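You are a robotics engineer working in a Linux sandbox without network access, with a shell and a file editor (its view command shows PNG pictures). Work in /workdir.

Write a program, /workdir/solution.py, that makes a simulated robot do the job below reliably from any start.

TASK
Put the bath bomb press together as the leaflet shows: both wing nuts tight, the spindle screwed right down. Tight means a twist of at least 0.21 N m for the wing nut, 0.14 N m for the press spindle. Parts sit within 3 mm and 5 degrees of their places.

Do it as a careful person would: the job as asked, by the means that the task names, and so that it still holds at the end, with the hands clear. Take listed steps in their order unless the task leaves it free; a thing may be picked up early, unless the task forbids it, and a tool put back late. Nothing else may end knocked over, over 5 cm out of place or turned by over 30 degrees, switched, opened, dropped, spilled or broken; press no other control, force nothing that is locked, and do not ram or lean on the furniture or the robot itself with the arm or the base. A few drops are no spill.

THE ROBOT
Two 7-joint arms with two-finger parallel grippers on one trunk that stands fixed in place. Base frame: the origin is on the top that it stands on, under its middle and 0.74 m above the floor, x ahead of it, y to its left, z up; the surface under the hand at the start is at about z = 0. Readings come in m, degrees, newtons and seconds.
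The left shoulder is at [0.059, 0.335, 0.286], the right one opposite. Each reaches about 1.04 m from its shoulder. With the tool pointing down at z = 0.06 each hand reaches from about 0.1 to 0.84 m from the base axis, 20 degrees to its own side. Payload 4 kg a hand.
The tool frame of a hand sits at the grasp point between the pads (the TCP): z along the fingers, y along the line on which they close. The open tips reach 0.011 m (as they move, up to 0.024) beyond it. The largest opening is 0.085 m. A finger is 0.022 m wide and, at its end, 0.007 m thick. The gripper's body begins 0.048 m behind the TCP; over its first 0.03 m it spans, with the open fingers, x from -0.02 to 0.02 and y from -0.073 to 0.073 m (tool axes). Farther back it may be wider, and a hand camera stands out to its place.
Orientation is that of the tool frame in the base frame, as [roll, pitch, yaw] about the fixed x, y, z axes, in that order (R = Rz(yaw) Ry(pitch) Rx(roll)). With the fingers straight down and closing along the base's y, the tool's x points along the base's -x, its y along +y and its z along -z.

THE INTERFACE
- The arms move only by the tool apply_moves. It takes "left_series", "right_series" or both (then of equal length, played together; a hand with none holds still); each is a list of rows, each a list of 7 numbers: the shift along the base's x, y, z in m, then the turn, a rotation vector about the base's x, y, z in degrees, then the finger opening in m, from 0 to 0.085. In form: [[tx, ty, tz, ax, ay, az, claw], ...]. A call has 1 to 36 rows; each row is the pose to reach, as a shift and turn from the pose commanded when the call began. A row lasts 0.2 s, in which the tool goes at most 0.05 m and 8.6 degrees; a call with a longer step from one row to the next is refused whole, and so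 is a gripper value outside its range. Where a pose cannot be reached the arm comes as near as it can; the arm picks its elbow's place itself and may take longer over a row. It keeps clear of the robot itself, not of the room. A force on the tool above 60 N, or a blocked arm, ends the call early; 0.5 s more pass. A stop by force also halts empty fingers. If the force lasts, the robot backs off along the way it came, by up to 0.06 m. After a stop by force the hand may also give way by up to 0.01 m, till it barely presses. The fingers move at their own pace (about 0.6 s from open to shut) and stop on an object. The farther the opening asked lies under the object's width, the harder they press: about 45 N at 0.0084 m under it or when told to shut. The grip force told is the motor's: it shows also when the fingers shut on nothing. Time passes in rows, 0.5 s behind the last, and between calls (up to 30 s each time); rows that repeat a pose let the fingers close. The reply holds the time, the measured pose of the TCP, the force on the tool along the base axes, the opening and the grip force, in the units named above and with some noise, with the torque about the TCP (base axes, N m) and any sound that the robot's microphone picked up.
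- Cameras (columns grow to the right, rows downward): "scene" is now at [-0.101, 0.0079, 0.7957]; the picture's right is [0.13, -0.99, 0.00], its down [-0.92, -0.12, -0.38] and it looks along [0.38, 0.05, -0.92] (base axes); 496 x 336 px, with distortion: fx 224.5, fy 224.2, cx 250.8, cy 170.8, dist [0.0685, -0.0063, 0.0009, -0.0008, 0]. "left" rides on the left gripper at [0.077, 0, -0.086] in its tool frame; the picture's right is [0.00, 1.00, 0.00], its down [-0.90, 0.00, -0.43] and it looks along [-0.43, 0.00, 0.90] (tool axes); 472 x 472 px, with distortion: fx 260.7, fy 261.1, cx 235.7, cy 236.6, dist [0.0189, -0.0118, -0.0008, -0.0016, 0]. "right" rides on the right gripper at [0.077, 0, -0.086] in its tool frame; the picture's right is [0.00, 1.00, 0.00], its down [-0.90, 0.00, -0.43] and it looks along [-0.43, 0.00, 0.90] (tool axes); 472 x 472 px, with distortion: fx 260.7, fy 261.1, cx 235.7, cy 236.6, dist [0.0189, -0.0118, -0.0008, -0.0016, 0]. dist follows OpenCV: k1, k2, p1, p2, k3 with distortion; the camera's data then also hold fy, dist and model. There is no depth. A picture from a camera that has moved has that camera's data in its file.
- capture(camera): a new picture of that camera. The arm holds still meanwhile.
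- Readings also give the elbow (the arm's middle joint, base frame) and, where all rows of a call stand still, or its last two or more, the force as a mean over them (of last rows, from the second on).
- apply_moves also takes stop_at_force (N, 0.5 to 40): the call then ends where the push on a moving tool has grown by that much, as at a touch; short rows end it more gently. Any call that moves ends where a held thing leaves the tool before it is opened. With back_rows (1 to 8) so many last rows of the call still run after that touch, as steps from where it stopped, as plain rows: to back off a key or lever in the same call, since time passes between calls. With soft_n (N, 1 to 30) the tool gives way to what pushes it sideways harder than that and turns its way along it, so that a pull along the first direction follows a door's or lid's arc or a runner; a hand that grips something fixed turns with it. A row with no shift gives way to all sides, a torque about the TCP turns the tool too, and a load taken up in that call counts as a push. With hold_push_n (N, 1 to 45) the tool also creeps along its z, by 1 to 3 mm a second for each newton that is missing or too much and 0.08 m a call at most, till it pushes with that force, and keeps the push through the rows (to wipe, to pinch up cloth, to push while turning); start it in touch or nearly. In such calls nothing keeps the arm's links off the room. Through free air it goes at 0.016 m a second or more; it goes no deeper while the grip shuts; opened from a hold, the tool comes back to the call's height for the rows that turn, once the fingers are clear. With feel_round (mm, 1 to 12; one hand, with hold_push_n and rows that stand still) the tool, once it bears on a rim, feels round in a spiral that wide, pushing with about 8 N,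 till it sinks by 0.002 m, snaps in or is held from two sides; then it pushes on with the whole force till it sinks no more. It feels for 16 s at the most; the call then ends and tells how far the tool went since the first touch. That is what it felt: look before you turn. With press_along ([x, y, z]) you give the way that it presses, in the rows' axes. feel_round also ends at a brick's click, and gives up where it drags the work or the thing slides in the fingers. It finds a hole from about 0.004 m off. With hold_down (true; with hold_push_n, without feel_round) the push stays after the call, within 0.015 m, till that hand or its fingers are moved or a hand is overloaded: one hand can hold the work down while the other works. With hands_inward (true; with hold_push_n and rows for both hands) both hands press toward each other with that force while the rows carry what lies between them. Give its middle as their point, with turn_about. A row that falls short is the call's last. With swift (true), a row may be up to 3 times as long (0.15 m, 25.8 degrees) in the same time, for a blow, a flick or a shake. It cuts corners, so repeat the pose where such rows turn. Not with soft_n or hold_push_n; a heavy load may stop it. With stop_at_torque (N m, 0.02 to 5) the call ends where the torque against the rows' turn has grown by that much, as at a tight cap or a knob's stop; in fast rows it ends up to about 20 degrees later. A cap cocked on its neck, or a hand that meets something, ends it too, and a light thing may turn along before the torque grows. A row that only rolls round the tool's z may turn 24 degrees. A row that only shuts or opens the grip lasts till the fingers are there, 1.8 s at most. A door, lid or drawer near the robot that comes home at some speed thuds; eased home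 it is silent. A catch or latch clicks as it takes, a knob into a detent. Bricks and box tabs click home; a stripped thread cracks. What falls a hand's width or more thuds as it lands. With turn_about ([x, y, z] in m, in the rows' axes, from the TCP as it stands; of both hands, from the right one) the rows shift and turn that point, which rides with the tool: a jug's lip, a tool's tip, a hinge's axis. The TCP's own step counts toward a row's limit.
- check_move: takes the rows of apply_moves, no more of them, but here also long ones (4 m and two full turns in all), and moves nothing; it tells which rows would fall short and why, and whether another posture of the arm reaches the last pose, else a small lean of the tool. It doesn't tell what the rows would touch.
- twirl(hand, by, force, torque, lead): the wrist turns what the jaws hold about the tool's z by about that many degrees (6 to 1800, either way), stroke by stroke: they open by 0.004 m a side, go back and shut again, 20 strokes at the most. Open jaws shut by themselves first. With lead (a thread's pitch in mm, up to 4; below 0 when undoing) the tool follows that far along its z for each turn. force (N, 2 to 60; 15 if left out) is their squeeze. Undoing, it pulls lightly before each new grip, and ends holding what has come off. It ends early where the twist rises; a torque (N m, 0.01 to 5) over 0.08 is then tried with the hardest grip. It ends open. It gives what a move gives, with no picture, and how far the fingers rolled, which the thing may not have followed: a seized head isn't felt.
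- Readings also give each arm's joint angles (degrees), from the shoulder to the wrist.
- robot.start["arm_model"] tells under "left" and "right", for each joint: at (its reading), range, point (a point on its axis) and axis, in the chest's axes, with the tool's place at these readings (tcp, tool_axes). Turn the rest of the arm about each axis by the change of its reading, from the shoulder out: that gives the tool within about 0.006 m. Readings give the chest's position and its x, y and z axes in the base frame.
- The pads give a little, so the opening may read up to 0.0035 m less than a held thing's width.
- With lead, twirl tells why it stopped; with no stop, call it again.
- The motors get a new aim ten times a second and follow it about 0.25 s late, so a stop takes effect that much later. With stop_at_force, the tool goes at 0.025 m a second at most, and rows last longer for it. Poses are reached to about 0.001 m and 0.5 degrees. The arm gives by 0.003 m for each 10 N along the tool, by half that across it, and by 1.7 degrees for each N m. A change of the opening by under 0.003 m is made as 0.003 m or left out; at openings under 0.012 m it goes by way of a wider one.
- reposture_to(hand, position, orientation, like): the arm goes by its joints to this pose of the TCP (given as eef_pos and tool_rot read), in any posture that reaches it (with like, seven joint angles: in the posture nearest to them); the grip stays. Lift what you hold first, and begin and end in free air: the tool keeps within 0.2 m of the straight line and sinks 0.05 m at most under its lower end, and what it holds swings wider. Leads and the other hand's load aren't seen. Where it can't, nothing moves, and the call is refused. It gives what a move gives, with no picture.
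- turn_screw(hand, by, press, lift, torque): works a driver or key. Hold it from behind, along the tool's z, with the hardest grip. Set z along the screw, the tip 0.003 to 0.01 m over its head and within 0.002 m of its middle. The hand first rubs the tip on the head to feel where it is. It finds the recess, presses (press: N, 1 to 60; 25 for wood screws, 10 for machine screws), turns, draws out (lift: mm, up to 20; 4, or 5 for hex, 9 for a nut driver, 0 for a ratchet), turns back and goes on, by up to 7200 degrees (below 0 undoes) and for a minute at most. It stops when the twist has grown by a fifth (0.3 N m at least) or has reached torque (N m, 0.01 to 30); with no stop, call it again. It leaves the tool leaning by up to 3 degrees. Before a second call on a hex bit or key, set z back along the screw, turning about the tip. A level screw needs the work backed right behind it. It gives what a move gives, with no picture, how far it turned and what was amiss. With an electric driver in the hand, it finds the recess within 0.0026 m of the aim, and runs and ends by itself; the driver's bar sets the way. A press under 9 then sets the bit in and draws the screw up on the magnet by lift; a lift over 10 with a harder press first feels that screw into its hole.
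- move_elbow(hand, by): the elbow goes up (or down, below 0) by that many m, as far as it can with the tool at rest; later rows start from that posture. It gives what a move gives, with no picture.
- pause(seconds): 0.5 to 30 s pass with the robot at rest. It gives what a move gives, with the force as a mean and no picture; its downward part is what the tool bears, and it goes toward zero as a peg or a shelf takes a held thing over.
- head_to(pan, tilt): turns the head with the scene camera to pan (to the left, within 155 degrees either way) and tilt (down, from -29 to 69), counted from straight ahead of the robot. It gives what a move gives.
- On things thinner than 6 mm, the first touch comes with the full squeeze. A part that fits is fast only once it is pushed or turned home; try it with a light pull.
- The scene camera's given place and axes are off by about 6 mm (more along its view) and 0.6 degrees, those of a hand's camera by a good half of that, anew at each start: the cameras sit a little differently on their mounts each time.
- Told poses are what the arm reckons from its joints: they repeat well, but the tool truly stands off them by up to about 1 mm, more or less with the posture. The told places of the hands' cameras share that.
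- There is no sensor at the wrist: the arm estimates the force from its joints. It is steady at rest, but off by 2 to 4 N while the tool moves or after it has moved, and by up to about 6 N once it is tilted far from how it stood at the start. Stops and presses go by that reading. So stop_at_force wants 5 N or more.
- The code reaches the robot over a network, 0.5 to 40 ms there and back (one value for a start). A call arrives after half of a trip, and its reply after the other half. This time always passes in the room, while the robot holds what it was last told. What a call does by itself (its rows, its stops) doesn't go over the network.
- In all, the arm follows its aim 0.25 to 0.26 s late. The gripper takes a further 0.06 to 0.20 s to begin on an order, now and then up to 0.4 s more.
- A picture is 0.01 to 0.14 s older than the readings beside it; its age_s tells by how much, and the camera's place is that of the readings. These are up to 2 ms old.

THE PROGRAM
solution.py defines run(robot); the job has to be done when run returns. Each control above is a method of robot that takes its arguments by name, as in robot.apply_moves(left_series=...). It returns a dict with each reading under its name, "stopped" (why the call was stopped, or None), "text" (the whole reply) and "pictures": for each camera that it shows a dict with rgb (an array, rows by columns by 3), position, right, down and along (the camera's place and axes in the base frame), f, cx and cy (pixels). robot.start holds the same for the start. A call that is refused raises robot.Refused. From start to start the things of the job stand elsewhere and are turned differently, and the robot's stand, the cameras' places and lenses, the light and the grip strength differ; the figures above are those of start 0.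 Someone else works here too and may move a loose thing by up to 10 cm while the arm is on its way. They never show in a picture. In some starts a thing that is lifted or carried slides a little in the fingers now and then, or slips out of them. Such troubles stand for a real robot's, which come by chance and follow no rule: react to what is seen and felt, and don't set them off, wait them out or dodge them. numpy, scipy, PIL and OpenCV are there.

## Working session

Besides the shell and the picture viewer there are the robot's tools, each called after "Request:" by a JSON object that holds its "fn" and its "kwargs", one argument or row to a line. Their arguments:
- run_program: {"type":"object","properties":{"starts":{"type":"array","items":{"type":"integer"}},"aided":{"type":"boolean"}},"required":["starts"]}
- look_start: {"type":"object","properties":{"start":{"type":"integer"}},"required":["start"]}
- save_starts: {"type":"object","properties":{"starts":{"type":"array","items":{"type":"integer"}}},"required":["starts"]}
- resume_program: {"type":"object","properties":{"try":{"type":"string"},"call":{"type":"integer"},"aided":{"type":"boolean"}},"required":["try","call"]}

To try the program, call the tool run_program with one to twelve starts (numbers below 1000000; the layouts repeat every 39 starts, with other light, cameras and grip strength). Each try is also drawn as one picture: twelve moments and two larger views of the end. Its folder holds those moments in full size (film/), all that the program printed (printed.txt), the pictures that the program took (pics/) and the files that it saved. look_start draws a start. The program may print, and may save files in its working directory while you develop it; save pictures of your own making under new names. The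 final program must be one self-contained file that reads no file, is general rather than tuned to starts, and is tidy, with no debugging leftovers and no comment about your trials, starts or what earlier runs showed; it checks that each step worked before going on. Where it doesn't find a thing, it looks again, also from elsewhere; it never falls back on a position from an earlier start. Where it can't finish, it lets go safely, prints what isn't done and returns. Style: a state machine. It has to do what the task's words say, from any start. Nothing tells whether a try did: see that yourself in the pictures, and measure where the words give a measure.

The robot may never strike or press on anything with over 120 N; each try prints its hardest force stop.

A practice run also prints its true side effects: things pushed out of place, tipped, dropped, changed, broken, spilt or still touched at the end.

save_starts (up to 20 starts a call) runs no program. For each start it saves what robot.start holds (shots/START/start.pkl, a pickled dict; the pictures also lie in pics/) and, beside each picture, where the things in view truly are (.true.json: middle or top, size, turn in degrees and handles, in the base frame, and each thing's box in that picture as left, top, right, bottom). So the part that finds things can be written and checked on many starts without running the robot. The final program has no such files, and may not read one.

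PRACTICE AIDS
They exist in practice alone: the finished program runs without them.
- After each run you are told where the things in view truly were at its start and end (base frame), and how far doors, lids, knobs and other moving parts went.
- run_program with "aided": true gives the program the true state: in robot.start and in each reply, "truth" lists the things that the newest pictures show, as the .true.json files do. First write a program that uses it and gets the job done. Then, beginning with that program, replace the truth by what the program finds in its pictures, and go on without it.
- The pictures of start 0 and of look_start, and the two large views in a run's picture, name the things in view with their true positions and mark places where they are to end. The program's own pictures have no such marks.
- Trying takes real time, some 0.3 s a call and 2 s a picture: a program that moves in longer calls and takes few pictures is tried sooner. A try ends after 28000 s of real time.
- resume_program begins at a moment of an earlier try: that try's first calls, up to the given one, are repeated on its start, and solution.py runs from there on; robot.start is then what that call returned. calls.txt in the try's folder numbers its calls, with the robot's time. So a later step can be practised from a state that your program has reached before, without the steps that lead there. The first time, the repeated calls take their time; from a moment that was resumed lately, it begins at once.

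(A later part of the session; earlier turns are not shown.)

```bash
cd /workdir && cat src/80_job.py
```

```text
# ---------------------------------------------------------------- the job, as a state machine

STEADY = (1.0, 0.3, 1.5, 0.4, 1.0, 0.4)
SLID = (4.0, 0.5, 4.0, 0.6, 6.0, 1.5)
IN_PRESS = (1.5, 1.5, 1.5, 1.0, 1.0, 1.0)
MOST_TRIES = 9


class Job:
    """Each state is a method that returns the next state."""

    def __init__(self, robot):
        self.rig, self.scene = Rig(robot), Scene()
        self.step, self.tries, self.misses = 0, 0, 0
        self.arm = self.part = self.plan = self.held = self.place = None

    def run(self):
        state = self.survey
        while state:
            try:
                state = self.enter(state)
            except Setback as setback:
                state = self.after(setback)

    def enter(self, state):
        return state()

    def note(self, *words):
        pass

    def after(self, setback):
        self.tries += 1
        if self.tries > MOST_TRIES:
            print("Not done:", setback)
            return None
        return self.withdraw

    def obstacles(self, arm, without=None):
        return self.scene.solids(without) + self.rig.other(arm).solids

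    def go(self, arm, goal, then=()):
        """Takes an arm to a pose, once the other one is out of the way."""
        other = self.rig.other(arm)
        if apart(other.pose, other.home)[0] > 20:
            other.travel(other.home, self.obstacles(other))
        self.arm = arm
        if self.held is None:
            arm.travel(goal, self.obstacles(arm), then)
        else:
            arm.travel(goal, self.obstacles(arm, self.part), then, carry(self.held, self.part.shape.skin))

    def look(self, arm, poses):
        views = []
        for p in poses:
            self.go(arm, p)
            views.append(arm.view())
        return views

    def seat(self):
        """Where the part of this step belongs."""
        name, x = STEPS[self.step]
        return self.scene.base.pose @ pose((x, 0, KINDS[name].seat))

    def press_site(self):
        kind = self.part.kind
        rise = kind.thread.start - kind.seat if kind.thread else kind.drop
        site = Site(self.seat() @ pose(Z * rise), kind.entry - kind.seat - rise, kind.period, True)
        return site._replace(period=0, stroke=kind.thread.stroke, lean=0) if kind.thread else site

    def guide(self):
        """The thing that the held part is to be lined up with."""
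        if not self.plan.site.in_press:
            return self.scene.bar_board if self.plan.site.depth else None
        name = {"sleeve": "lower die", "upper die": "sleeve", "spindle": "cross bar"}.get(self.part.name)
        return next((part for part in self.scene.parts if part.name == name), self.scene.base)

    def spots(self, arms):
        return [pose(spot) for arm in arms for spot in free_spots(self.scene, self.part, arm)]

    def make_plan(self):
        """Plans to take the part to the press or, where that cannot be, to stand it up or lay it clear first."""
        part, solids, arms = self.part, self.scene.solids(self.part), self.rig.arms
        spots, choices = self.spots(arms), [[self.press_site()]]
        if part.name != "spindle":
            choices.append([Site(p, tilt=28.5 if part.name == "wing nut" else 0.5) for p in spots])
        elif self.scene.bar_board.pose is not None:
            choices.append([Site(self.scene.bar_board.pose @ pose((*BLOCK, BLOCK_TOP - 32)), 32)])
        for sites in filter(None, choices):
            plan = plan_grasp(arms, part, true_grasps(part, sites[0]), sites, solids)
            if plan:
                return plan
        grasps = [*true_grasps(part, Site(None, tilt=180)), *(rough_grasps(part) if part.name != "wing nut" else ())]
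        return plan_grasp(arms, part, grasps, [Site(p, lean=0, tilt=180) for p in spots], solids)

    @property
    def gripping(self):
        return self.held is not None and -6 < self.arm.width - self.plan.grasps.width < 3

    def check_grip(self):
        if not self.gripping:
            raise Setback(f"the {self.part.name} is not in the fingers")

    def measure_held(self, view):
        """Finds the held part in the hand, also where it has slid or swung."""
        shape, views = self.part.shape, [view.moved(inverse(self.arm.pose))]
        steady = fit(shape, self.held, views, STEADY, (4, 3, 2, 1.5, 1.5))
        down, pads = -self.arm.pose[2, :3] * [1, 0, 1], Z * (tip_reach(self.arm.width) - 8)
        slid = max((fit(shape, shifted(about(pads, Y * swing) @ self.held, down * slide), views, SLID, (6, 4, 2.5, 1.5))
                    for slide in (0, 4, 8, 13) for swing in (0, 9, -9, 20, -20)), key=lambda found: found.support)
        found = slid if slid.support > 1.15 * steady.support + 0.03 else steady
        self.note("held", found.support, self.held, found.pose, views)
        self.note("alt", steady.support, slid.support)
        self.held = found.pose

    def measure_base(self, views):
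        scene = self.scene
        found = fit(BASE, scene.base.pose, views, (3, 3, 1.5, 0.15, 0.15, 1.5), (6, 4, 2.5, 1.5, 1.5), scene.screens(scene.base))
        self.note("base", found.support, scene.base.pose, found.pose, views)
        if found.support < 0.35:
            raise Setback("the base is not where it was")
        scene.put_base(found.pose)

    def measure_site(self, guide, views, place):
        """Moves a place along with the thing that guides the part, as the views show it."""
        scene, before = self.scene, guide.pose
        if guide is scene.bar_board:
            found = fit(BLOCK_FACE, guide.pose, views, (3, 3, 1.5, 0.3, 0.3, 1), (8, 5, 3, 2, 1.5))
            self.note("block", found.support, guide.pose, found.pose, views)
            guide.pose = found.pose
            return guide.pose @ inverse(before) @ place
        before = scene.base.pose
        self.measure_base(views)
        place = scene.base.pose @ inverse(before) @ place
        if guide is not scene.base:
            found = fit(guide.shape, guide.pose, views, (1, 1, 0.5, 0.3, 0.3, 0.3), (2.5, 1.5, 1.5), scene.screens(guide))
            self.note("guide", found.support, guide.pose, found.pose, views)
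            guide.pose = found.pose
            top = carry(guide.pose, Z * guide.shape.skin[:, 2].max())
            place[:2, 3] += (top - carry(place, Z * self.plan.site.depth))[:2]
        return place

    # -- states

    def survey(self):
        """Looks over the table from above with both hands."""
        skyline = [box((-1000, 2000), (-1500, 1500), (-100, 285)), *TRUNK]
        for arm in sorted(self.rig.arms, key=lambda arm: -arm.outward * arm.pose[1, 3]):
            arm.move(shifted(arm.pose, Z * max(0.0, 330 - arm.pose[2, 3])), 40)
            arm.opening = FULL_OPENING
            arm.travel(arm.home, skyline + self.rig.other(arm).solids)
        views = []
        for arm in self.rig.arms:
            snaps = []
            for x, y, yaw in ((330, 410, 50), (360, 250, 0), (330, 90, -50), (300, 50, -140)):
                arm.travel(pose((x, 20 + arm.outward * y, 330), pointing_down(arm.outward * yaw)),
                           skyline + self.rig.other(arm).solids)
                snaps.append(arm.snap())
            arm.travel(arm.home, skyline + self.rig.other(arm).solids)
            if arm.mount is None:
                arm.calibrate(snaps)
            views += map(arm.view, snaps)
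        self.scene.read(views)
        return self.choose

    def choose(self):
        if self.step == len(STEPS):
            return self.finish
        name = STEPS[self.step][0]
        loose = [p for p in self.scene.parts if p.name == name and not p.in_press and p.pose is not None]
        if not loose:
            self.part = None
            raise Setback(f"the {name} is not in sight")
        self.part = min(loose, key=lambda part: tilt_of(part.pose))
        return self.locate

    def locate(self):
        """Looks at the part closely from two sides and plans how to take it."""
        part, before, plan = self.part, self.part.pose, self.make_plan()
        arm = plan.arm if plan else min(self.rig.arms, key=lambda arm: abs(arm.home[1, 3] - part.middle[1]))
        arm.opening = max(arm.opening, 60)
        views = self.look(arm, lookouts(arm, part.middle, self.obstacles(arm, part)))
        merit = self.scene.find_near(part, views)
        self.note("seen", merit, before, part.pose, views)
        if merit < 0.2:
            self.part = None
            raise Setback(f"the {part.name} is not where it was")
        if np.linalg.norm(part.middle - carry(before, part.shape.middle)) > 25:
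            self.tries += 0.5
            return self.locate
        self.plan = self.make_plan()
        return self.approach if self.plan else self.nudge

    def nudge(self):
        """Shoves a part away from what keeps the fingers from it."""
        part = self.part
        push = plan_push(self.rig.arms, part, self.scene.solids(part))
        if push is None:
            raise Setback(f"there is no way to take the {part.name}")
        arm, start, end = push
        arm.opening = 0.0
        self.go(arm, shifted(start, 45 * Z), [start, end])
        arm.set_opening(0)
        if arm.feel(start, 5, 7) > 3:
            raise Setback(f"the hand met something beside the {part.name}")
        arm.feel(end, 3, 10)
        part.pose = shifted(part.pose, (arm.pose - start)[:3, 3] * [0.85, 0.85, 0])
        arm.move(shifted(arm.pose, unit((start - end)[:3, 3]) * 3), 3)
        arm.move(shifted(arm.pose, 45 * Z), 10)
        self.tries += 0.5
        return self.locate

    def approach(self):
        """Stands off the part with open fingers and takes a last look at it."""
        part, plan, arm = self.part, self.plan, self.plan.arm
        arm.opening = plan.opening
        self.go(arm, backed(plan.tool, STANDOFF), [plan.tool])
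        view = arm.view()
        merit, p = self.scene.judge(part, plan.grasps.pose, [view], (2, 2, 0.2, 0.1, 0.1, 0.3), (3, 2, 1.5))
        self.note("seen", merit, plan.grasps.pose, p, [view])
        if merit < 0.12:
            self.tries += 0.5
            return self.locate
        shift = (p - plan.grasps.pose)[:3, 3] * [1, 1, 0]
        part.pose = shifted(plan.grasps.pose, shift)
        self.plan = plan._replace(tool=shifted(plan.tool, shift))
        return self.grasp

    def grasp(self):
        """Takes the part; where the fingertips have to come right down to the floor, they feel for it."""
        part, plan, arm = self.part, self.plan, self.arm
        floors = [solid for solid in self.scene.solids(part) if solid.bounds[5] < part.middle[2]]
        to_the_floor = part.name == "wing nut" and hand_gap(plan.tool, plan.grasps.width, floors) < LEAST_GAP + 1
        arm.move(backed(plan.tool, 40), 12)
        if arm.feel(backed(plan.tool, 3), 5, 8) > 3:
            raise Setback(f"the hand met something on its way to the {part.name}")
        if to_the_floor:
            short = arm.feel(shifted(plan.tool, -Z * 5), 1.2, 6, 9)
            self.note("floor", short, (arm.pose - plan.tool)[:3, 3])
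            if short > 7.5:
                raise Setback(f"the hand met something on its way to the {part.name}")
        else:
            arm.feel(plan.tool, 3, 8)
        self.held = inverse(arm.pose) @ part.pose
        self.held[1, 3] = (inverse(plan.tool) @ part.pose)[1, 3]
        arm.set_opening(plan.grasps.width - 10)
        self.note("gripped", arm.width, arm.reading("grasp_force"), arm.reading("force"))
        self.check_grip()
        self.misses = 0
        arm.move(shifted(arm.pose, Z * (38 if part.name in ("spring", "spindle") else 18)), 6)
        self.check_grip()
        return self.carry

    def carry(self):
        """Brings the part over its site and measures both."""
        arm, part, site = self.arm, self.part, self.plan.site
        solids, part.pose = self.obstacles(arm, part), None
        place = berth(arm, part.shape, self.held, self.plan.grasps.width, site, solids)[1]
        if place is None:
            raise Setback(f"there is no way to set the {part.name} down")
        seat, guide, views = place @ inverse(self.held), self.guide(), []
        hover, entry = shifted(seat, Z * (site.depth + 14)), shifted(place, Z * site.depth)[:3, 3]
        if guide is not None:
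            self.go(arm, vantage(arm, shifted(hover, 20 * Z), entry, arm.width, solids, carry(self.held, part.shape.skin)))
            self.check_grip()
            views.append(arm.view())
            self.measure_held(views[0])
            views[0].blinds += part.shape.at(arm.pose @ self.held)
            seat = place @ inverse(self.held)
            hover = shifted(seat, Z * (site.depth + 14))
        self.go(arm, hover, [seat])
        self.check_grip()
        views.append(arm.view())
        self.measure_held(views[-1])
        views[-1].blinds += part.shape.at(arm.pose @ self.held)
        self.place = place if guide is None else self.measure_site(guide, views, place)
        return self.insert

    def insert(self):
        """Lowers the part into its place, feeling round for the way in where it sticks."""
        arm, site, up = self.arm, self.plan.site, self.plan.site.pose[:3, 2]
        seat = self.place @ inverse(self.held)
        hover = shifted(seat, up * (site.depth + 3))
        arm.move(hover, 8)
        if site.depth:
            arm.settle(hover)
        for attempt in range(3):
            self.check_grip()
            rows = line(arm.pose, shifted(seat, up * max(site.depth - 6, 0)), 1.5) if attempt == 0 else [arm.pose]
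            beyond = 0 if site.in_press and self.part.kind.drop else 2.5
            arm.play(rows + line(rows[-1], shifted(seat, -up * beyond), 4.0), stop_at_force=11 if site.depth else 6)
            short = (arm.pose - seat)[2, 3]
            self.note("inserted", short, (arm.pose - seat)[:2, 3], arm.reading("force"))
            self.check_grip()
            if short < 3.2:
                return self.screw if site.stroke else self.release
            if site.depth and attempt < 2:
                stopped = arm.play([arm.pose] * 2, hold_push_n=9, feel_round=3, press_along=(-up).tolist())
                self.note("felt", str(stopped)[28:70], (arm.pose - seat)[:3, 3])
        raise Setback(f"the {self.part.name} did not go home")

    def screw(self):
        """Turns the part down its thread, stroke by stroke, until the twist says that it is tight."""
        arm, part, thread = self.arm, self.part, self.part.kind.thread
        axis, width, held = self.place[:3, 2], self.plan.grasps.width, self.held
        left = thread.start - part.kind.seat
        self.place = arm.pose @ held
        part.pose, self.held = self.place, None

        def turned(by, sink, step):
            count = math.ceil(abs(by) / step)
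            motions = [pose(-axis * sink * k / count) @ about(part.pose[:3, 3], -axis * by * k / count) for k in range(count + 1)]
            return [motion @ part.pose @ inverse(held) for motion in motions[1:]]

        for stroke in range(math.ceil(left / thread.pitch * 360 / thread.stroke) + 10):
            start, lead = arm.pose, thread.pitch / 360
            slow = left < 2.5 * lead * thread.stroke
            stopped = arm.play(turned(thread.stroke, min(lead * thread.stroke, max(left, 0)), 9 if slow else 23),
                               stop_at_torque=thread.twist + (0 if slow else 0.15))
            done = (lean_and_yaw(start)[1] - lean_and_yaw(arm.pose)[1] + 20) % 360 - 20
            sunk = min(lead * done, max(left + 1, 0))
            part.pose = pose(-axis * sunk) @ about(part.pose[:3, 3], -axis * done) @ part.pose
            left -= sunk
            twist, force, gap = arm.twist, arm.reading("force"), arm.width
            arm.set_opening(thread.opening)
            twist -= arm.twist
            self.note("stroke", done, left, twist, gap, force)
            if stopped and twist > 0.8 * thread.twist:
                part.in_press = True
                arm.move(backed(arm.pose, 35), 8)
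                return self.verify
            if stopped:
                arm.set_opening(width - 10)
                rest = thread.stroke - done
                if rest > 1:
                    arm.play(turned(rest, 0, 9), stop_at_torque=thread.twist + 0.1)
                return None
            arm.play(turned(-thread.stroke, 0, 23))
            part.pose = about(part.pose[:3, 3], axis * thread.stroke) @ part.pose
            arm.set_opening(width - 10)
        raise Setback(f"the {part.name} does not get tight")

    def release(self):
        arm, part, site = self.arm, self.part, self.plan.site
        part.pose, part.in_press = part.squared(self.place), site.in_press
        if site.in_press:
            part.pose = part.pose @ pose(-Z * part.kind.drop)
        elif site.tilt < 45:
            part.pose = pose(part.pose[:3, 3] * [1, 1, 0] + Z * site.pose[2, 3], swing_onto(part.pose[:3, 2], Z) @ part.pose[:3, :3])
        arm.set_opening(self.plan.grasps.width + 10)
        self.held = None
        arm.move(backed(arm.pose, 35), 8)
        return self.verify if part.in_press else self.locate

    def verify(self):
        """Sees that the part sits in its place."""
        arm, part, scene = self.arm, self.part, self.scene
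        above = shifted(arm.pose, 45 * Z)
        views = self.look(arm, (above, vantage(arm, above, part.middle, arm.opening, self.obstacles(arm))))
        self.measure_base(views)
        merit, p = scene.judge(part, part.pose, views, IN_PRESS, (5, 3, 2, 1.5, 1.5))
        self.note("seen", merit, part.pose, p, views)
        part.pose = p
        self.step, self.tries = self.step + 1, 0
        return self.choose

    def withdraw(self):
        """Gets clear after a setback, then has another go or looks for the part again."""
        arm, part = self.arm, self.part
        if self.gripping:
            self.misses += 1
            site = self.plan.site
            if self.misses > 2:
                self.plan = self.plan._replace(site=Site(self.spots([arm])[0], lean=MOST_LEAN, tilt=180))
            return self.carry
        if self.held is not None:
            part.pose = arm.pose @ self.held
            self.held = None
            arm.set_opening(self.plan.opening)
        if arm is not None:
            arm.move(backed(arm.pose, 30), 8)
        return self.survey

    def finish(self):
        arm = self.arm
        arm.travel(arm.home, self.obstacles(arm))


def run(robot):
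    Job(robot).run()
```

```bash
cd /workdir && cat src/20_hand.py src/34_search.py src/40_things.py
```

```text
# ---------------------------------------------------------------- the robot's shape and reach

FULL_OPENING = 85.0


def tip_reach(opening):
    """How far the fingertips stand beyond the TCP."""
    return math.sqrt(57.0 ** 2 - (opening / 2 - 6) ** 2) - 32.8


def finger_solids(opening):
    inner, tip = opening / 2, tip_reach(opening)
    spans = [((-11, 11), (inner, inner + 7.5), (tip - 38, tip)),
             ((-9, 9), (inner + 7, inner + 14), (tip - 40, tip - 7)),
             ((-20, 20), (max(inner, 5), inner + 31), (tip - 55, tip - 37)),
             ((-20, 20), (8, 62 + opening / 7), (-92, tip - 52))]
    return [box(xs, side * np.array(ys), zs) for xs, ys, zs in spans for side in (-1, 1)]


BODY_SOLIDS = [box((-20, 20), (-22, 22), (-60, -48)), box((-30, 30), (-43, 43), (-102, -58)),
               cylinder(39, -150, -100), box((62, 99), (-15, 15), (-116, -79)), box((36, 66), (-8, 8), (-124, -100)),
               box((36, 80), (-48, 48), (-162, -133)), box((-59, -36), (-19, 19), (-119, -80)),
               cylinder(46, -350, -150)]


@functools.lru_cache(maxsize=None)
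def hand_skin(opening):
    """Groups of points that stand for the hand in the tool frame, each with the mm to add to its gaps.

    The pads, which are placed exactly, get a bonus; the wrist is given by its axis.
    """
    fingers = finger_solids(opening)
    return ((np.concatenate([s.skin(4.5) for s in fingers[:4]]), 3.1),
            (np.concatenate([s.skin(10) for s in fingers[4:] + BODY_SOLIDS[:2]]), 0.0),
            (np.concatenate([s.skin(12) for s in BODY_SOLIDS[2:-1]] + [circle(46, -150, 20)]), 0.0),
            (np.linspace((0, 0, -175), (0, 0, -325), 8), -46.0))


def hand_gap(tool, opening, solids, limit=25.0):
    """How near the hand comes to the solids, up to a limit."""
    for points, bonus in hand_skin(round(opening)):
        limit = clearance(carry(tool, points), solids, limit - bonus) + bonus
    return limit


def euler_zyz(r):
    """Angles about z, y and z, of the two sets the one whose last is nearer to 0."""
    first, last = math.atan2(r[1, 2], r[0, 2]), math.atan2(r[2, 1], -r[2, 0])
    angles = np.degrees([first, math.acos(np.clip(r[2, 2], -1, 1)), last])
    return angles if abs(angles[2]) <= 90 else wrap(angles * [1, -1, 1] + [180, 0, 180])


class Chain:
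    """An arm's kinematics: three joints at the shoulder, an elbow, three at the wrist."""

    def __init__(self, model, chest):
        self.points, self.axes = [], []
        moved = chest
        for point, axis, angle in zip(model["point"], model["axis"], model["at"]):
            point, axis = 1000 * np.array(point), unit(np.array(axis))
            self.points.append(carry(moved, point))
            self.axes.append(moved[:3, :3] @ axis)
            moved = moved @ pose(point) @ spun(-angle * axis) @ pose(-point)
        self.stretched = moved @ pose(1000 * np.array(model["tcp"]), np.array(model["tool_axes"]).T)
        self.limits = np.array(model["range"], float)
        self.signs = np.sign(np.sum(self.axes, axis=1))
        self.shoulder = np.array([*self.points[0][:2], self.points[1][2]])
        self.upper = self.points[3][2] - self.points[1][2]
        self.fore = self.points[5][2] - self.points[3][2]
        self.hand = self.stretched[2, 3] - self.points[5][2]

    def solve(self, tool):
        """Joint angles and the forearm's ends, with the elbow at its top; None if out of reach."""
        wrist = tool[:3, 3] - self.hand * tool[:3, 2]
        span = np.linalg.norm(wrist - self.shoulder)
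        along = (wrist - self.shoulder) / span
        foot = (self.upper ** 2 - self.fore ** 2 + span ** 2) / (2 * span)
        if foot >= self.upper:
            return None
        elbow = self.shoulder + along * foot + unit(Z - along * along[2]) * math.sqrt(self.upper ** 2 - foot ** 2)
        upper, fore = unit(elbow - self.shoulder), unit(wrist - elbow)
        hinge = unit(cross(upper, fore))
        at_shoulder = np.stack([cross(hinge, upper), hinge, upper], 1)
        at_elbow = np.stack([cross(hinge, fore), hinge, fore], 1)
        at_wrist = at_elbow.T @ tool[:3, :3] @ self.stretched[:3, :3].T
        bend = math.degrees(math.acos(np.clip(upper @ fore, -1, 1)))
        joints = np.r_[euler_zyz(at_shoulder), bend, -euler_zyz(at_wrist.T)[::-1]]
        return joints * self.signs, elbow, wrist

    def slack(self, joints):
        """Degrees left to the nearest end of a joint's range, or to a straight elbow or wrist."""
        room = np.minimum(joints - self.limits[:, 0], self.limits[:, 1] - joints)
        return min(*room[:6], room[6] / 2, joints[3] - 20, joints[5] - 8)
# ---------------------------------------------------------------- searching the table

class Search:
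    """What several views show on level planes over a stretch of the table.

    A thing's edges and colour agree between the views only on the planes where they truly lie.
    """

    CELL, LEVEL, BORDER = 2.0, 4.0, 20

    def __init__(self, views, low, high, screens):
        self.views, self.screens = views, screens
        self.corner = np.array(low, float) - self.CELL * self.BORDER
        coarse = np.ceil(((np.array(high) - low) / self.CELL + 2 * self.BORDER) / 4).astype(int)
        self.shape = tuple(4 * coarse)
        steps = [self.corner[k] + self.CELL * (4 * np.arange(coarse[k]) + 1.5) for k in (0, 1)]
        self.lattice = np.stack(np.meshgrid(*steps, [0.0], indexing="ij"), -1)[:, :, 0]
        self.planes = {}

    def plane(self, level, hue):
        """A hue on one plane; for no hue the edges, as a vector at twice their normal's angle."""
        if (level, hue) not in self.planes:
            total, weights = 0.0, 0.4
            points = self.lattice + Z * level * self.LEVEL
            for view in self.views:
                pixels = view.project(points)
                weight = view.free(pixels) * ramp(unit(view.eye - points)[..., 2], 0.55, 0.85)
                for solid in self.screens:
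                    weight[weight > 0] *= ~solid.hides(points[weight > 0], view.eye)
                pixels, weight = (cv2.resize(a.astype(np.float32), self.shape[::-1]) for a in (pixels, weight))
                image = cv2.remap(view.hue(hue) if hue else view.rgb, pixels, None, cv2.INTER_LINEAR)
                total = total + weight * (image if hue else self.edge_field(image))
                weights = weights + weight
            self.planes[level, hue] = np.round(127 * total / weights).astype(np.int8)
        return self.planes[level, hue]

    @staticmethod
    def edge_field(image):
        def mean(a):
            return cv2.transform(a, np.full((1, 3), 1 / 3))

        dx, dy = cv2.Sobel(image, -1, 0, 1, scale=0.25), cv2.Sobel(image, -1, 1, 0, scale=0.25)
        xx, yy, xy = mean(dx * dx), mean(dy * dy), mean(dx * dy)
        strength = xx + yy + (0.09 * (mean(image) + 0.25)) ** 2
        return np.stack([cv2.GaussianBlur(a / strength, (0, 0), 0.8) for a in (xx - yy, 2 * xy)])

    def gather(self, cells, points, hue):
        """The planes' values under the points, set off from each cell."""
        offsets = np.round(points[:, :2] / self.CELL).astype(int) @ [self.shape[1], 1]
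        for offset, height in zip(offsets, points[:, 2]):
            plane = self.plane(round(height / self.LEVEL), hue)
            yield plane.reshape(*plane.shape[:-2], -1).take(cells + offset, axis=-1, mode="clip")

    def likely_cells(self, shape, p):
        """Every other cell round which the shape's hue shows, and some edge."""
        marks = carry(p, shape.marks)
        level = round(marks[:, 2].mean() / self.LEVEL)
        spread = max(2.0, np.abs(marks[:, :2]).mean() / self.CELL)
        coloured = cv2.GaussianBlur(self.plane(level, shape.hue).astype(np.float32), (0, 0), spread)
        busy = cv2.GaussianBlur(np.hypot(*self.plane(level, None).astype(np.float32)), (0, 0), spread)
        likely = np.zeros(self.shape, bool)
        inner = (slice(self.BORDER, -self.BORDER, 2),) * 2
        likely[inner] = ((coloured > 6) & (busy > 4))[inner]
        return np.flatnonzero(likely)

    def guesses(self, shape, rests, count, taken):
        """The likeliest poses of a shape that rests in one of the ways, outside the taken solids."""
        centre = shape.marks.mean(0)
        rests = [shifted(p, -carry(p, centre) * [1, 1, 0]) for p in rests]
        cells = functools.reduce(np.union1d, (self.likely_cells(shape, p) for p in (rests[0], rests[-1])))
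        places = self.corner + self.CELL * np.stack(np.unravel_index(cells, self.shape), 1)
        for solid in taken:
            vacant = solid.distance(np.c_[places, np.full(len(cells), carry(rests[0], centre)[2])]) > 3
            cells, places = cells[vacant], places[vacant]
        best, which = np.zeros(len(cells)), np.zeros(len(cells), int)
        for index, p in enumerate(rests):
            points, tangents = shape.plan(p)
            double = 2 * np.arctan2(tangents[:, 1], tangents[:, 0])
            wanted = -np.stack([np.cos(double), np.sin(double)], 1).astype(np.float32)
            edges = sum(w @ values for w, values in zip(wanted, self.gather(cells, points, None)))
            colour = sum(v.astype(np.float32) for v in self.gather(cells, carry(p, shape.marks), shape.hue))
            score = np.maximum(edges / len(points) + 10, 0) * colour / len(shape.marks)
            which[score > best] = index
            best = np.maximum(best, score)
        found = []
        while len(found) < count and best.any():
            top = best.argmax()
            found.append(shifted(rests[which[top]], [*places[top], 0]))
            best[np.linalg.norm(places - places[top], axis=1) < 18] = 0
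        return found
# ---------------------------------------------------------------- the things of the job

def drum(radius, low, high, x=0.0, y=0.0, spacing=3.0):
    """The edges of a cylinder."""
    return np.concatenate([rim(radius, low, x, y, spacing), rim(radius, high, x, y, spacing),
                           flanks(radius, low, high, x, y, spacing)])


def along_z(low, high, count, x=0.0, y=0.0):
    return np.linspace((x, y, low), (x, y, high), count)


def patch(xs, ys, z):
    return [(x, y, z) for x in xs for y in ys]


POSTS = (-70.0, 70.0)
PLATE_TOP, PIN_TOP, SHOULDER, STUD_TOP = 16.0, 43.0, 142.0, 169.0
BOARD_TOP, RAIL_TOP, BLOCK_TOP, PEG_TOP = 8.0, 20.0, 42.0, 36.0
BLOCK, SPRING_PEGS, NUT_PEGS = (65.0, 63.0), ((0.0, 45.0), (-75.0, 45.0)), ((-85.0, 63.0), (-20.0, 63.0))

BASE = Shape(
    [box((-95, 95), (-55, 55), (0, PLATE_TOP - 1)), cylinder(4, PLATE_TOP, PIN_TOP),
     *(cylinder(6, PLATE_TOP, SHOULDER, x) for x in POSTS),
     *(cylinder(3, SHOULDER, STUD_TOP, x) for x in POSTS)],
    [oblong(95, 55, PLATE_TOP - 1), flanks(4, 19, 39, spacing=2),
     *(flanks(5.9, 20, 139, x, spacing=5) for x in POSTS), *(rim(5.6, SHOULDER - 0.2, x) for x in POSTS),
     *(flanks(2.9, 146, 166, x, spacing=1.5) for x in POSTS)],
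    "teal", patch((-85, -40, 40, 85), (-44, -20, 20, 44), PLATE_TOP))

BOARD_MARKS = patch((-110, -55, 0, 55, 110), (-80, 0, 80), BOARD_TOP)
DIE_BOARD = Shape(
    [box((-120, 120), (-90, 90), (0, BOARD_TOP)), *(cylinder(5, BOARD_TOP, PEG_TOP, *at) for at in SPRING_PEGS)],
    [oblong(120, 90, BOARD_TOP, spacing=8)], "wood", BOARD_MARKS)
BAR_BOARD = Shape(
    [box((-120, 120), (-90, 90), (0, BOARD_TOP)),
     *(box((x - 5, x + 5), (-87, 32), (BOARD_TOP, RAIL_TOP)) for x in (-45, 45)),
     *(cylinder(2.5, BOARD_TOP, 17, *at) for at in NUT_PEGS),
     box((BLOCK[0] - 18, BLOCK[0] + 18), (BLOCK[1] - 18, BLOCK[1] + 18), (BOARD_TOP, BLOCK_TOP))],
    [oblong(120, 90, BOARD_TOP, spacing=10), oblong(18, 18, BLOCK_TOP, *BLOCK, spacing=3),
     rim(6.8, BLOCK_TOP, *BLOCK, spacing=1.5)], "wood", BOARD_MARKS)

BLOCK_FACE = Shape(BAR_BOARD.solids[-1:], [oblong(18, 18, BLOCK_TOP, *BLOCK, spacing=2), rim(6.8, BLOCK_TOP, *BLOCK, 1.2)],
                   "wood", patch((BLOCK[0] - 12, BLOCK[0] + 12), (BLOCK[1] - 12, BLOCK[1] + 12), BLOCK_TOP))

SHEET = pose((0, -97, 0), turn(X * 60.5))
LEAFLET = Shape(
    [box((-210, 210), (0, 303), (-6, 0)).at(SHEET), box((-210, 210), (45, 97), (0, 250))],
    [stroke(carry(SHEET, corners), 8) for corners in (
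        [(-210, 100, 0), (-210, 3, 0), (210, 3, 0), (210, 100, 0)],
        [(106, 25, 0), (198, 25, 0), (198, 77, 0), (106, 77, 0), (106, 25, 0)])],
    "teal", carry(SHEET, patch((115, 135, 170, 190), (32, 70), 0) + patch((-168, -135, -68, -35, 28, 72), (30,), 0)
                  + patch((-170, -70, 30, 130), (120,), 0)))

RING = Shape([cylinder(29, 0, 14, bore=5.2)], [drum(28.6, 0, 14), rim(5.4, 14, spacing=1.5)],
             "dark", np.r_[circle(14, 13, 5), circle(24, 13, 10)])
LOWER_DIE = Shape([cylinder(24, 0, 38)], [rim(23.8, 0), flanks(23.9, 0, 37), rim(22, 38, spacing=1.5), rim(24, 37.3)],
                  "steel", np.r_[circle(9, 38, 4), circle(19, 38, 8)])
SLEEVE = Shape([cylinder(28, 0, 62, bore=25)], [drum(27.9, 0, 62), rim(25.3, 62), rim(25.3, 0)],
               "yellow", np.r_[circle(26, 31, 10), circle(26, 54, 10)])
UPPER_DIE = Shape([cylinder(24, 0, 29), cylinder(9, 29, 48)],
                  [drum(23.9, 0, 29), rim(8.8, 47.5, spacing=1.3), flanks(9, 31, 46, spacing=1.3)],
                  "steel", np.r_[circle(4, 48, 3), circle(17, 29, 8)])
SPRING = Shape([cylinder(10, 0, 102, bore=7.5)], [flanks(9.6, 2, 100), rim(10, 1), rim(10, 101, spacing=1.5),
                                                  rim(8, 101, spacing=1.5)],
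               "wire", along_z(8, 96, 12))
PLATEN = Shape([box((-85, 85), (-20, 20), (0, 8))],
               [oblong(85, 19.9, 8), oblong(85, 19.9, 0, spacing=10), *(rim(6.65, 8, x, spacing=1.5) for x in POSTS)],
               "steel", patch((-55, -28, 0, 28, 55), (-12, 12), 8))
CROSS_BAR = Shape([box((-85, 85), (-15, 15), (0, 14)), cylinder(12, 14, 18)],
                  [oblong(85, 14.9, 14), oblong(85, 14.9, 0, spacing=10), rim(12, 17.8, spacing=2),
                   rim(6.25, 18, spacing=1.5), *(rim(3.4, 14, x, spacing=1.1) for x in POSTS)],
                  "teal", patch((-80, -55, -40, -25, 25, 40, 55, 80), (-7, 7), 11))

WING = [(7, 2.7), (11.5, 5), (14.5, 8), (16.3, 11.5), (16.6, 14.5), (16, 17.5), (14.3, 19.3), (12, 19.6),
        (9.7, 18.3), (8.2, 14.7), (6.3, 9.5)]
WING_NUT = Shape(
    [cylinder(7, 0, 9.4),
     *(box((-3.6, 3.6), (-1.5, 1.5), (-7.5, 7.5)).at(pose((side * 11.4, 0, 11.7), turn(Y * side * 18)))
       for side in (-1, 1))],
    [drum(7, 0, 9.4, spacing=1.5), rim(3, 9.4),
     *(stroke([(side * x, y, z) for x, z in WING], 1.8) for side in (-1, 1) for y in (-1.3, 1.3))],
    "brass", [(side * x, 0, z) for x, z in ((3, 3), (4, 7), (10, 7), (12, 11), (13, 16)) for side in (-1, 1)])

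LOBES = circle(19, 0, 6)[:, :2]
STAR = [(21.3 + 2.7 * math.cos(6 * a)) * np.array([math.cos(a), math.sin(a)]) for a in np.radians(range(0, 361, 6))]
SPINDLE = Shape(
    [cylinder(5.8, 0, 60), cylinder(10, 32, 37), cylinder(18.4, 60, 76), *(cylinder(4.6, 60, 76, *at) for at in LOBES)],
    [flanks(5.6, 4, 31, spacing=2), rim(4, 0), drum(10, 32, 37), flanks(6, 38, 59, spacing=2),
     *(stroke([(*at, z) for at in STAR]) for z in (60.3, 75.7)), *(flanks(5, 61, 75, *at) for at in LOBES)],
    "dark", np.r_[circle(8, 70, 3), circle(17, 69, 6)])
```

```bash
cd /workdir && cat src/30_vision.py src/32_mount.py
```

```text
# ---------------------------------------------------------------- pictures and model fitting

def ramp(value, low, high):
    return np.clip((value - low) / (high - low), 0, 1)


def sample(image, pixels):
    """The image's values at the pixels, between pixel centres too."""
    flat = pixels.reshape(-1, 2).astype(np.float32)
    count = len(flat)
    flat = np.resize(flat, (count // 1024 + 1, 1024, 2))
    values = cv2.remap(image, flat, None, cv2.INTER_LINEAR, borderMode=cv2.BORDER_REPLICATE)
    return values.reshape(-1, *image.shape[2:])[:count].reshape(*pixels.shape[:-1], *image.shape[2:])


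def told_camera(picture):
    return pose(1000 * np.array(picture["position"]),
                np.array([picture["right"], picture["down"], picture["along"]]).T)


def white_of(picture):
    """The colour of the bare table, which fills most of the picture's middle."""
    height, width = picture["rgb"].shape[:2]
    pixels = picture["rgb"][height // 6:height * 5 // 6, width // 6:width * 5 // 6]
    pixels = pixels.reshape(-1, 3).astype(float) + 1
    pixels = pixels[pixels.sum(1) > np.median(pixels.sum(1))]
    tints = pixels / pixels.sum(1, keepdims=True)
    plain = np.abs(tints - np.median(tints, 0)).sum(1)
    return np.median(pixels[plain <= np.median(plain)], 0)


def hue_map(rgb, name):
    red, green, blue = cv2.split(cv2.GaussianBlur(rgb, (0, 0), 0.6))
    light = (red + green + blue) / 3
    warm = (red - blue) / (red + blue + 0.06)
    golden = (green - blue) / (green + blue + 0.05)
    grey = ramp(np.abs(warm), 0.24, 0.12)
    if name == "teal":
        return ramp((green + blue - 2 * red) / (green + blue + 2 * red + 0.12), 0.08, 0.2)
    if name == "yellow":
        return ramp(golden, 0.28, 0.4) * ramp(warm, 0.2, 0.3)
    if name == "brass":
        around = cv2.medianBlur((255 * np.clip(golden, 0.1, 0.24)).astype(np.uint8), 41) / np.float32(255)
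        return ramp(golden - around, 0.04, 0.14) * ramp(warm, 0.15, 0.25)
    if name == "wood":
        return ramp(warm, 0.10, 0.18) * ramp(golden, 0.42, 0.32)
    if name == "dark":
        return grey * ramp(light, 0.52, 0.38)
    if name == "wire":
        speckle = np.sqrt(np.abs(cv2.cornerMinEigenVal(rgb.mean(-1), 7))) / (light + 0.2)
        return ramp(np.abs(warm), 0.3, 0.18) * ramp(speckle, 0.008, 0.025)
    return grey * ramp(light, 0.15, 0.3)


class View:
    """A white-balanced picture with its camera's pose and the solids that block it."""

    def __init__(self, picture, camera, white, blinds=()):
        self.camera, self.eye, self.blinds = camera, camera[:3, 3], list(blinds)
        self.focal = np.array([picture["f"], picture.get("fy", picture["f"])])
        self.centre = np.array([picture["cx"], picture["cy"]])
        self.lens = np.array(picture.get("dist", np.zeros(5)), float)
        self.hues = {}
        self.size = np.array(picture["rgb"].shape[1::-1])
        self.rgb = cv2.GaussianBlur((picture["rgb"] / white).astype(np.float32), (0, 0), 0.6)

    def moved(self, motion):
        """The same view in another frame."""
        other = copy.copy(self)
        other.camera = motion @ self.camera
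        other.eye, other.blinds = other.camera[:3, 3], [solid.at(motion) for solid in self.blinds]
        return other

    def project(self, points):
        local = (points - self.eye) @ self.camera[:3, :3]
        depth = np.maximum(local[..., 2], 1.0)
        u, v = (np.clip(local[..., k] / depth, -1.6, 1.6) for k in (0, 1))
        k1, k2, p1, p2 = self.lens[:4]
        square = u * u + v * v
        gain = 1 + square * (k1 + k2 * square)
        return np.stack([u * gain + 2 * p1 * u * v + p2 * (square + 2 * u * u),
                         v * gain + 2 * p2 * u * v + p1 * (square + 2 * v * v)], -1) * self.focal + self.centre

    def within(self, pixels, border=3):
        return ((pixels > border) & (pixels < self.size - 1 - border)).all(-1)

    def unblocked(self):
        """A mask of the pixels that the blinds leave free."""
        mask = np.ones(self.size[::-1], np.uint8)
        for solid in self.blinds:
            cv2.fillConvexPoly(mask, cv2.convexHull(self.project(solid.skin(15)).astype(np.int32)), 0)
        return cv2.erode(mask, np.ones((7, 7)))

    def free(self, pixels):
        return self.within(pixels) & (sample(self.unblocked, pixels) > 0)

    def across(self, points, tangents):
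        """The pixels of edge points and the picture's directions across the edges there."""
        pixels = self.project(points)
        along = unit(self.project(points + 0.2 * tangents) - pixels)
        return pixels, np.stack([along[..., 1], -along[..., 0]], -1)

    def hue(self, name):
        """How much each pixel looks like a kind of surface, from 0 to 1."""
        if name not in self.hues:
            self.hues[name] = hue_map(self.rgb, name)
        return self.hues[name]

    def edge_near(self, pixels, normals, reach, hue):
        """For each pixel the offset along its normal to the likeliest edge, and that edge's clarity."""
        offsets = np.arange(-reach - 2, reach + 2.01, 0.5)
        lines = pixels[:, None] + normals[:, None] * offsets[:, None]
        side = normals[:, None, ::-1] * [1, -1]
        profile = sum(sample(self.rgb, lines + k * side) for k in (-1, 0, 1)) / 3
        slope = np.linalg.norm(profile[:, 3:-1] - profile[:, 1:-3], axis=-1)
        clarity = slope[:, 2:-2] / (profile[:, 4:-4].mean(-1) + 0.25)
        merit = np.sqrt(clarity) * np.exp(-0.5 * (offsets[4:-4] / reach) ** 2)
        if hue in ("teal", "yellow", "brass", "dark"):
            member = sample(self.hue(hue), lines)
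            merit *= 0.4 + np.abs(member[:, 8:] - member[:, :-8])
        merit *= (slope[:, 2:-2] >= slope[:, 1:-3]) & (slope[:, 2:-2] > slope[:, 3:-1])
        rows, best = np.arange(len(pixels)), merit.argmax(1)
        a, b, c = (slope[rows, best + k] for k in (1, 2, 3))
        offset = offsets[best + 4] + np.clip(0.25 * (a - c) / np.minimum(a - 2 * b + c, -1e-6), -0.5, 0.5)
        return offset, np.where(merit[rows, best] > 0, ramp(clarity[rows, best], 0.04, 0.14), 0)


# An edge sample is a row of seven: point, tangent and a radius. With a radius, the point
# lies on a cylinder's axis and stands for its outline on one side, as a camera sees it.

def stroke(corners, spacing=4.0):
    rows = []
    for a, b in itertools.pairwise(np.asarray(corners, float)):
        count = max(1, round(np.linalg.norm(b - a) / spacing))
        rows += [[*(a + (b - a) * (k + 0.5) / count), *unit(b - a), 0] for k in range(count)]
    return np.array(rows)


def rim(radius, z, x=0.0, y=0.0, spacing=3.0):
    points = circle(radius, z, max(14, round(6.3 * radius / spacing)))
    return np.c_[points + [x, y, 0], cross(Z, points) / radius, np.zeros(len(points))]


def flanks(radius, low, high, x=0.0, y=0.0, spacing=3.0):
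    axis = stroke([(x, y, low), (x, y, high)], spacing)[:, :6]
    return np.concatenate([np.c_[axis, np.full(len(axis), side * radius)] for side in (-1, 1)])


def oblong(half_x, half_y, z, x=0.0, y=0.0, spacing=5.0):
    signs = [(-1, -1), (1, -1), (1, 1), (-1, 1), (-1, -1)]
    return stroke([(x + a * half_x, y + b * half_y, z) for a, b in signs], spacing)


class Shape:
    """A thing's solids, the edges that show in a picture, its colour and points that have it."""

    def __init__(self, solids, edges, hue=None, marks=()):
        self.solids, self.edges = solids, np.concatenate(edges)
        self.hue, self.marks = hue, np.array(marks, float)

    def at(self, p):
        return [solid.at(p) for solid in self.solids]

    def skin(self):
        return np.concatenate([solid.skin(np.clip(solid.half.max() / 4, 2, 6)) for solid in self.solids])

    def middle(self):
        bounds = np.array([solid.bounds for solid in self.solids])
        return (bounds[:, :3].min(0) + bounds[:, 3:].max(0)) / 2

    def plan(self, p, most=60):
        """Points and tangents of the level edges that show from above."""
        points, tangents = carry(p, self.edges[:, :3]), self.edges[:, 3:6] @ p[:3, :3].T
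        points += self.edges[:, 6:] * unit(cross(tangents, Z))
        seen = np.abs(tangents[:, 2]) < 0.6
        for solid in self.at(p):
            seen[seen] = solid.distance(points[seen] + 3 * Z) > 0.3
        keep = np.unique(np.linspace(0, seen.sum() - 1, most).astype(int))
        return points[seen][keep], tangents[seen][keep]

    def colour_match(self, p, views, others=()):
        """How well the views show the shape's hue at its marks."""
        marks, values = carry(p, self.marks), [np.zeros(1)]
        for view in views:
            seen = view.free(view.project(marks))
            for solid in others:
                seen[seen] = ~solid.hides(marks[seen], view.eye)
            values.append(sample(view.hue(self.hue), view.project(marks))[seen])
        return float(np.concatenate(values).mean())

    def outline(self, p, view, others=()):
        """Points and tangents of the edges that the view shows of the shape at pose p."""
        points, tangents = carry(p, self.edges[:, :3]), self.edges[:, 3:6] @ p[:3, :3].T
        radius = self.edges[:, 6:]
        toward = view.eye - points
        toward -= tangents * (toward * tangents).sum(1, keepdims=True)
        lean = np.abs(radius) / np.maximum(np.linalg.norm(toward, axis=1, keepdims=True), 1e-6)
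        points = points + np.abs(radius) * np.minimum(lean, 1) * unit(toward)
        points += radius * np.sqrt(np.maximum(1 - lean ** 2, 0)) * cross(tangents, unit(toward))
        seen = (lean[:, 0] < 0.7) & view.within(view.project(points))
        seen &= np.linalg.norm(cross(tangents, unit(view.eye - points)), axis=1) > 0.2
        for solids, slack in ((self.at(p), 0.35), (view.blinds, -1.0), (others, 0.35)):
            for solid in solids:
                seen[seen] = ~solid.hides(points[seen], view.eye, slack)
        return points[seen], tangents[seen]


class Fit(typing.NamedTuple):
    pose: np.ndarray
    support: float
    count: int


def pixel_rates(view, points, normals, centre):
    """How the points' pixels move along the normals with a shift and a turn about the centre."""
    pixels = view.project(points)
    shift = np.stack([((view.project(points + 0.1 * axis) - pixels) * normals).sum(1) / 0.1
                      for axis in (X, Y, Z)], 1)
    return np.c_[shift, np.radians(cross(points - centre, shift))]


def fit(shape, start, views, spread, reaches=(6, 4, 2.5, 1.5, 1.5), others=(), axes=None, prior=None):
    """Draws a shape's edges onto the pictures' edges.

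    spread tells how far the pose may stray from the prior: three shifts and three turns,
    along the given axes. The fit's support is the share of the edges that were found.
    """
    prior = start if prior is None else prior
    frame = np.kron(np.eye(2), np.eye(3) if axes is None else axes)
    stiffness = frame @ np.diag(1 / np.square(spread)) @ frame.T
    p, support, count = start, 0.0, 0
    for reach in reaches:
        rates, offsets, clarity = [], [], []
        for view in views:
            points, tangents = shape.outline(p, view, others)
            if len(points):
                pixels, normals = view.across(points, tangents)
                offset, clear = view.edge_near(pixels, normals, reach, shape.hue)
                rates.append(pixel_rates(view, points, normals, p[:3, 3]))
                offsets.append(offset)
                clarity.append(clear)
        if not rates:
            return Fit(p, 0.0, 0)
        rates, offsets, clarity = map(np.concatenate, (rates, offsets, clarity))
        strayed = np.r_[p[:3, 3] - prior[:3, 3], turn_of(p[:3, :3] @ prior[:3, :3].T)]
        change = np.zeros(6)
        for scale in (reach, reach / 2, reach / 3, reach / 3):
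            weights = clarity / (1 + ((offsets - rates @ change) / scale) ** 2) / scale ** 2 / 4
            change = np.linalg.solve(rates.T @ (weights[:, None] * rates) + stiffness,
                                     rates.T @ (weights * offsets) - stiffness @ strayed)
        p = pose(p[:3, 3] + change[:3], turn(change[3:]) @ p[:3, :3])
        support = float(np.mean(clarity * np.exp(-0.5 * ((offsets - rates @ change) / 0.6) ** 2)))
        count = len(offsets)
    return Fit(p, support, count)
# ---------------------------------------------------------------- a hand camera's true place

# Stretches of one open finger's outline in the tool frame, with the finger on their right.
FINGER_OUTLINE = np.array([
    [(-3.41, 42.6, 10.26), (7.31, 42.6, 10.26)], [(-10.44, 42.6, -23.65), (-10.41, 42.6, 4.85)],
    [(10.41, 44.14, 8.19), (10.38, 50.19, 8.32)], [(10.56, 8.99, -49.12), (10.45, 15.78, -49.08)],
    [(10.62, 2.08, -50.72), (10.56, 8.14, -49.06)], [(8.24, 16.18, -50.47), (8.42, 18.74, -51.61)],
    [(8.29, 19.15, -51.75), (8.55, 21, -53.16)], [(8.67, 21.35, -53.6), (8.46, 22.72, -54.81)],
    [(7.57, 55.85, -10.9), (7.61, 55.9, -18.91)], [(11.65, 52.4, -28.02), (12.93, 53.59, -30.61)],
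    [(12.89, 55.33, -33.15), (11.33, 57.32, -35.43)]])


def true_mount(pictures, told):
    """The camera's pose in the tool frame, from the open fingers' outline in its pictures."""
    shares = (np.arange(8)[:, None, None] + 0.5) / 8
    points = (FINGER_OUTLINE[:, 0] * (1 - shares) + FINGER_OUTLINE[:, 1] * shares).reshape(-1, 3)
    tangents = np.tile(unit(FINGER_OUTLINE[:, 1] - FINGER_OUTLINE[:, 0]), (8, 1))
    points, tangents = np.r_[points, points * [1, -1, 1]], np.r_[tangents, tangents * [-1, 1, -1]]
    view = View(pictures[0], told, np.ones(3))
    light = np.mean([cv2.GaussianBlur(p["rgb"].mean(2).astype(np.float32), (0, 0), 0.6) for p in pictures], 0)

    normals = view.across(points, tangents)[1]
    shifts = np.stack(np.meshgrid(*np.linspace(-1, 1, 25) * [[10], [9], [14]]), -1).reshape(-1, 3)
    pixels = view.project(points[::2] + shifts[:, None])
    smooth = cv2.GaussianBlur(np.log(light + 10), (0, 0), 1.5)
    steps = sample(smooth, pixels + 2.5 * normals[::2]) - sample(smooth, pixels - 2.5 * normals[::2])
    hand = pose(shifts[np.clip(steps, -0.5, 0.5).sum(1).argmax()])

    for reach in (5, 3, 2, 2, 2):
        moved = carry(hand, points)
        pixels, normals = view.across(moved, tangents @ hand[:3, :3].T)
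        offsets = np.arange(-reach - 1, reach + 1.01, 0.25)
        lines = pixels[:, None] + normals[:, None] * offsets[:, None]
        profile = sum(sample(light, lines + k * normals[:, None, ::-1] * [1, -1]) for k in (-1, 0, 1)) / 3
        slope = profile[:, 8:] - profile[:, :-8]
        rows, best = np.arange(len(points)), np.clip(slope.argmax(1), 2, slope.shape[1] - 3)
        a, b, c = (slope[rows, best + k] for k in (-2, 0, 2))
        found = offsets[best + 4] + np.clip(0.25 * (a - c) / np.minimum(a - 2 * b + c, -1e-6), -0.5, 0.5)
        clear = (b > 8) & view.within(pixels) & (np.abs(found) < reach - 0.5)
        rates, change = pixel_rates(view, moved, normals, view.eye), np.zeros(6)
        stiffness = np.diag([0.01, 0.01, 0.01, 8, 8, 8])
        for scale in (reach / 2, reach / 4, reach / 6, reach / 6):
            weights = clear / (scale ** 2 + (found - rates @ change) ** 2)
            change = np.linalg.solve(rates.T @ (weights[:, None] * rates) + stiffness, rates.T @ (weights * found)
                                     - stiffness @ np.r_[0, 0, 0, turn_of(hand[:3, :3])])
        hand = pose(view.eye + change[:3], turn(change[3:])) @ pose(-view.eye) @ hand
    return inverse(hand) @ told, float(np.mean(clear & (np.abs(found - rates @ change) < 0.6)))
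```

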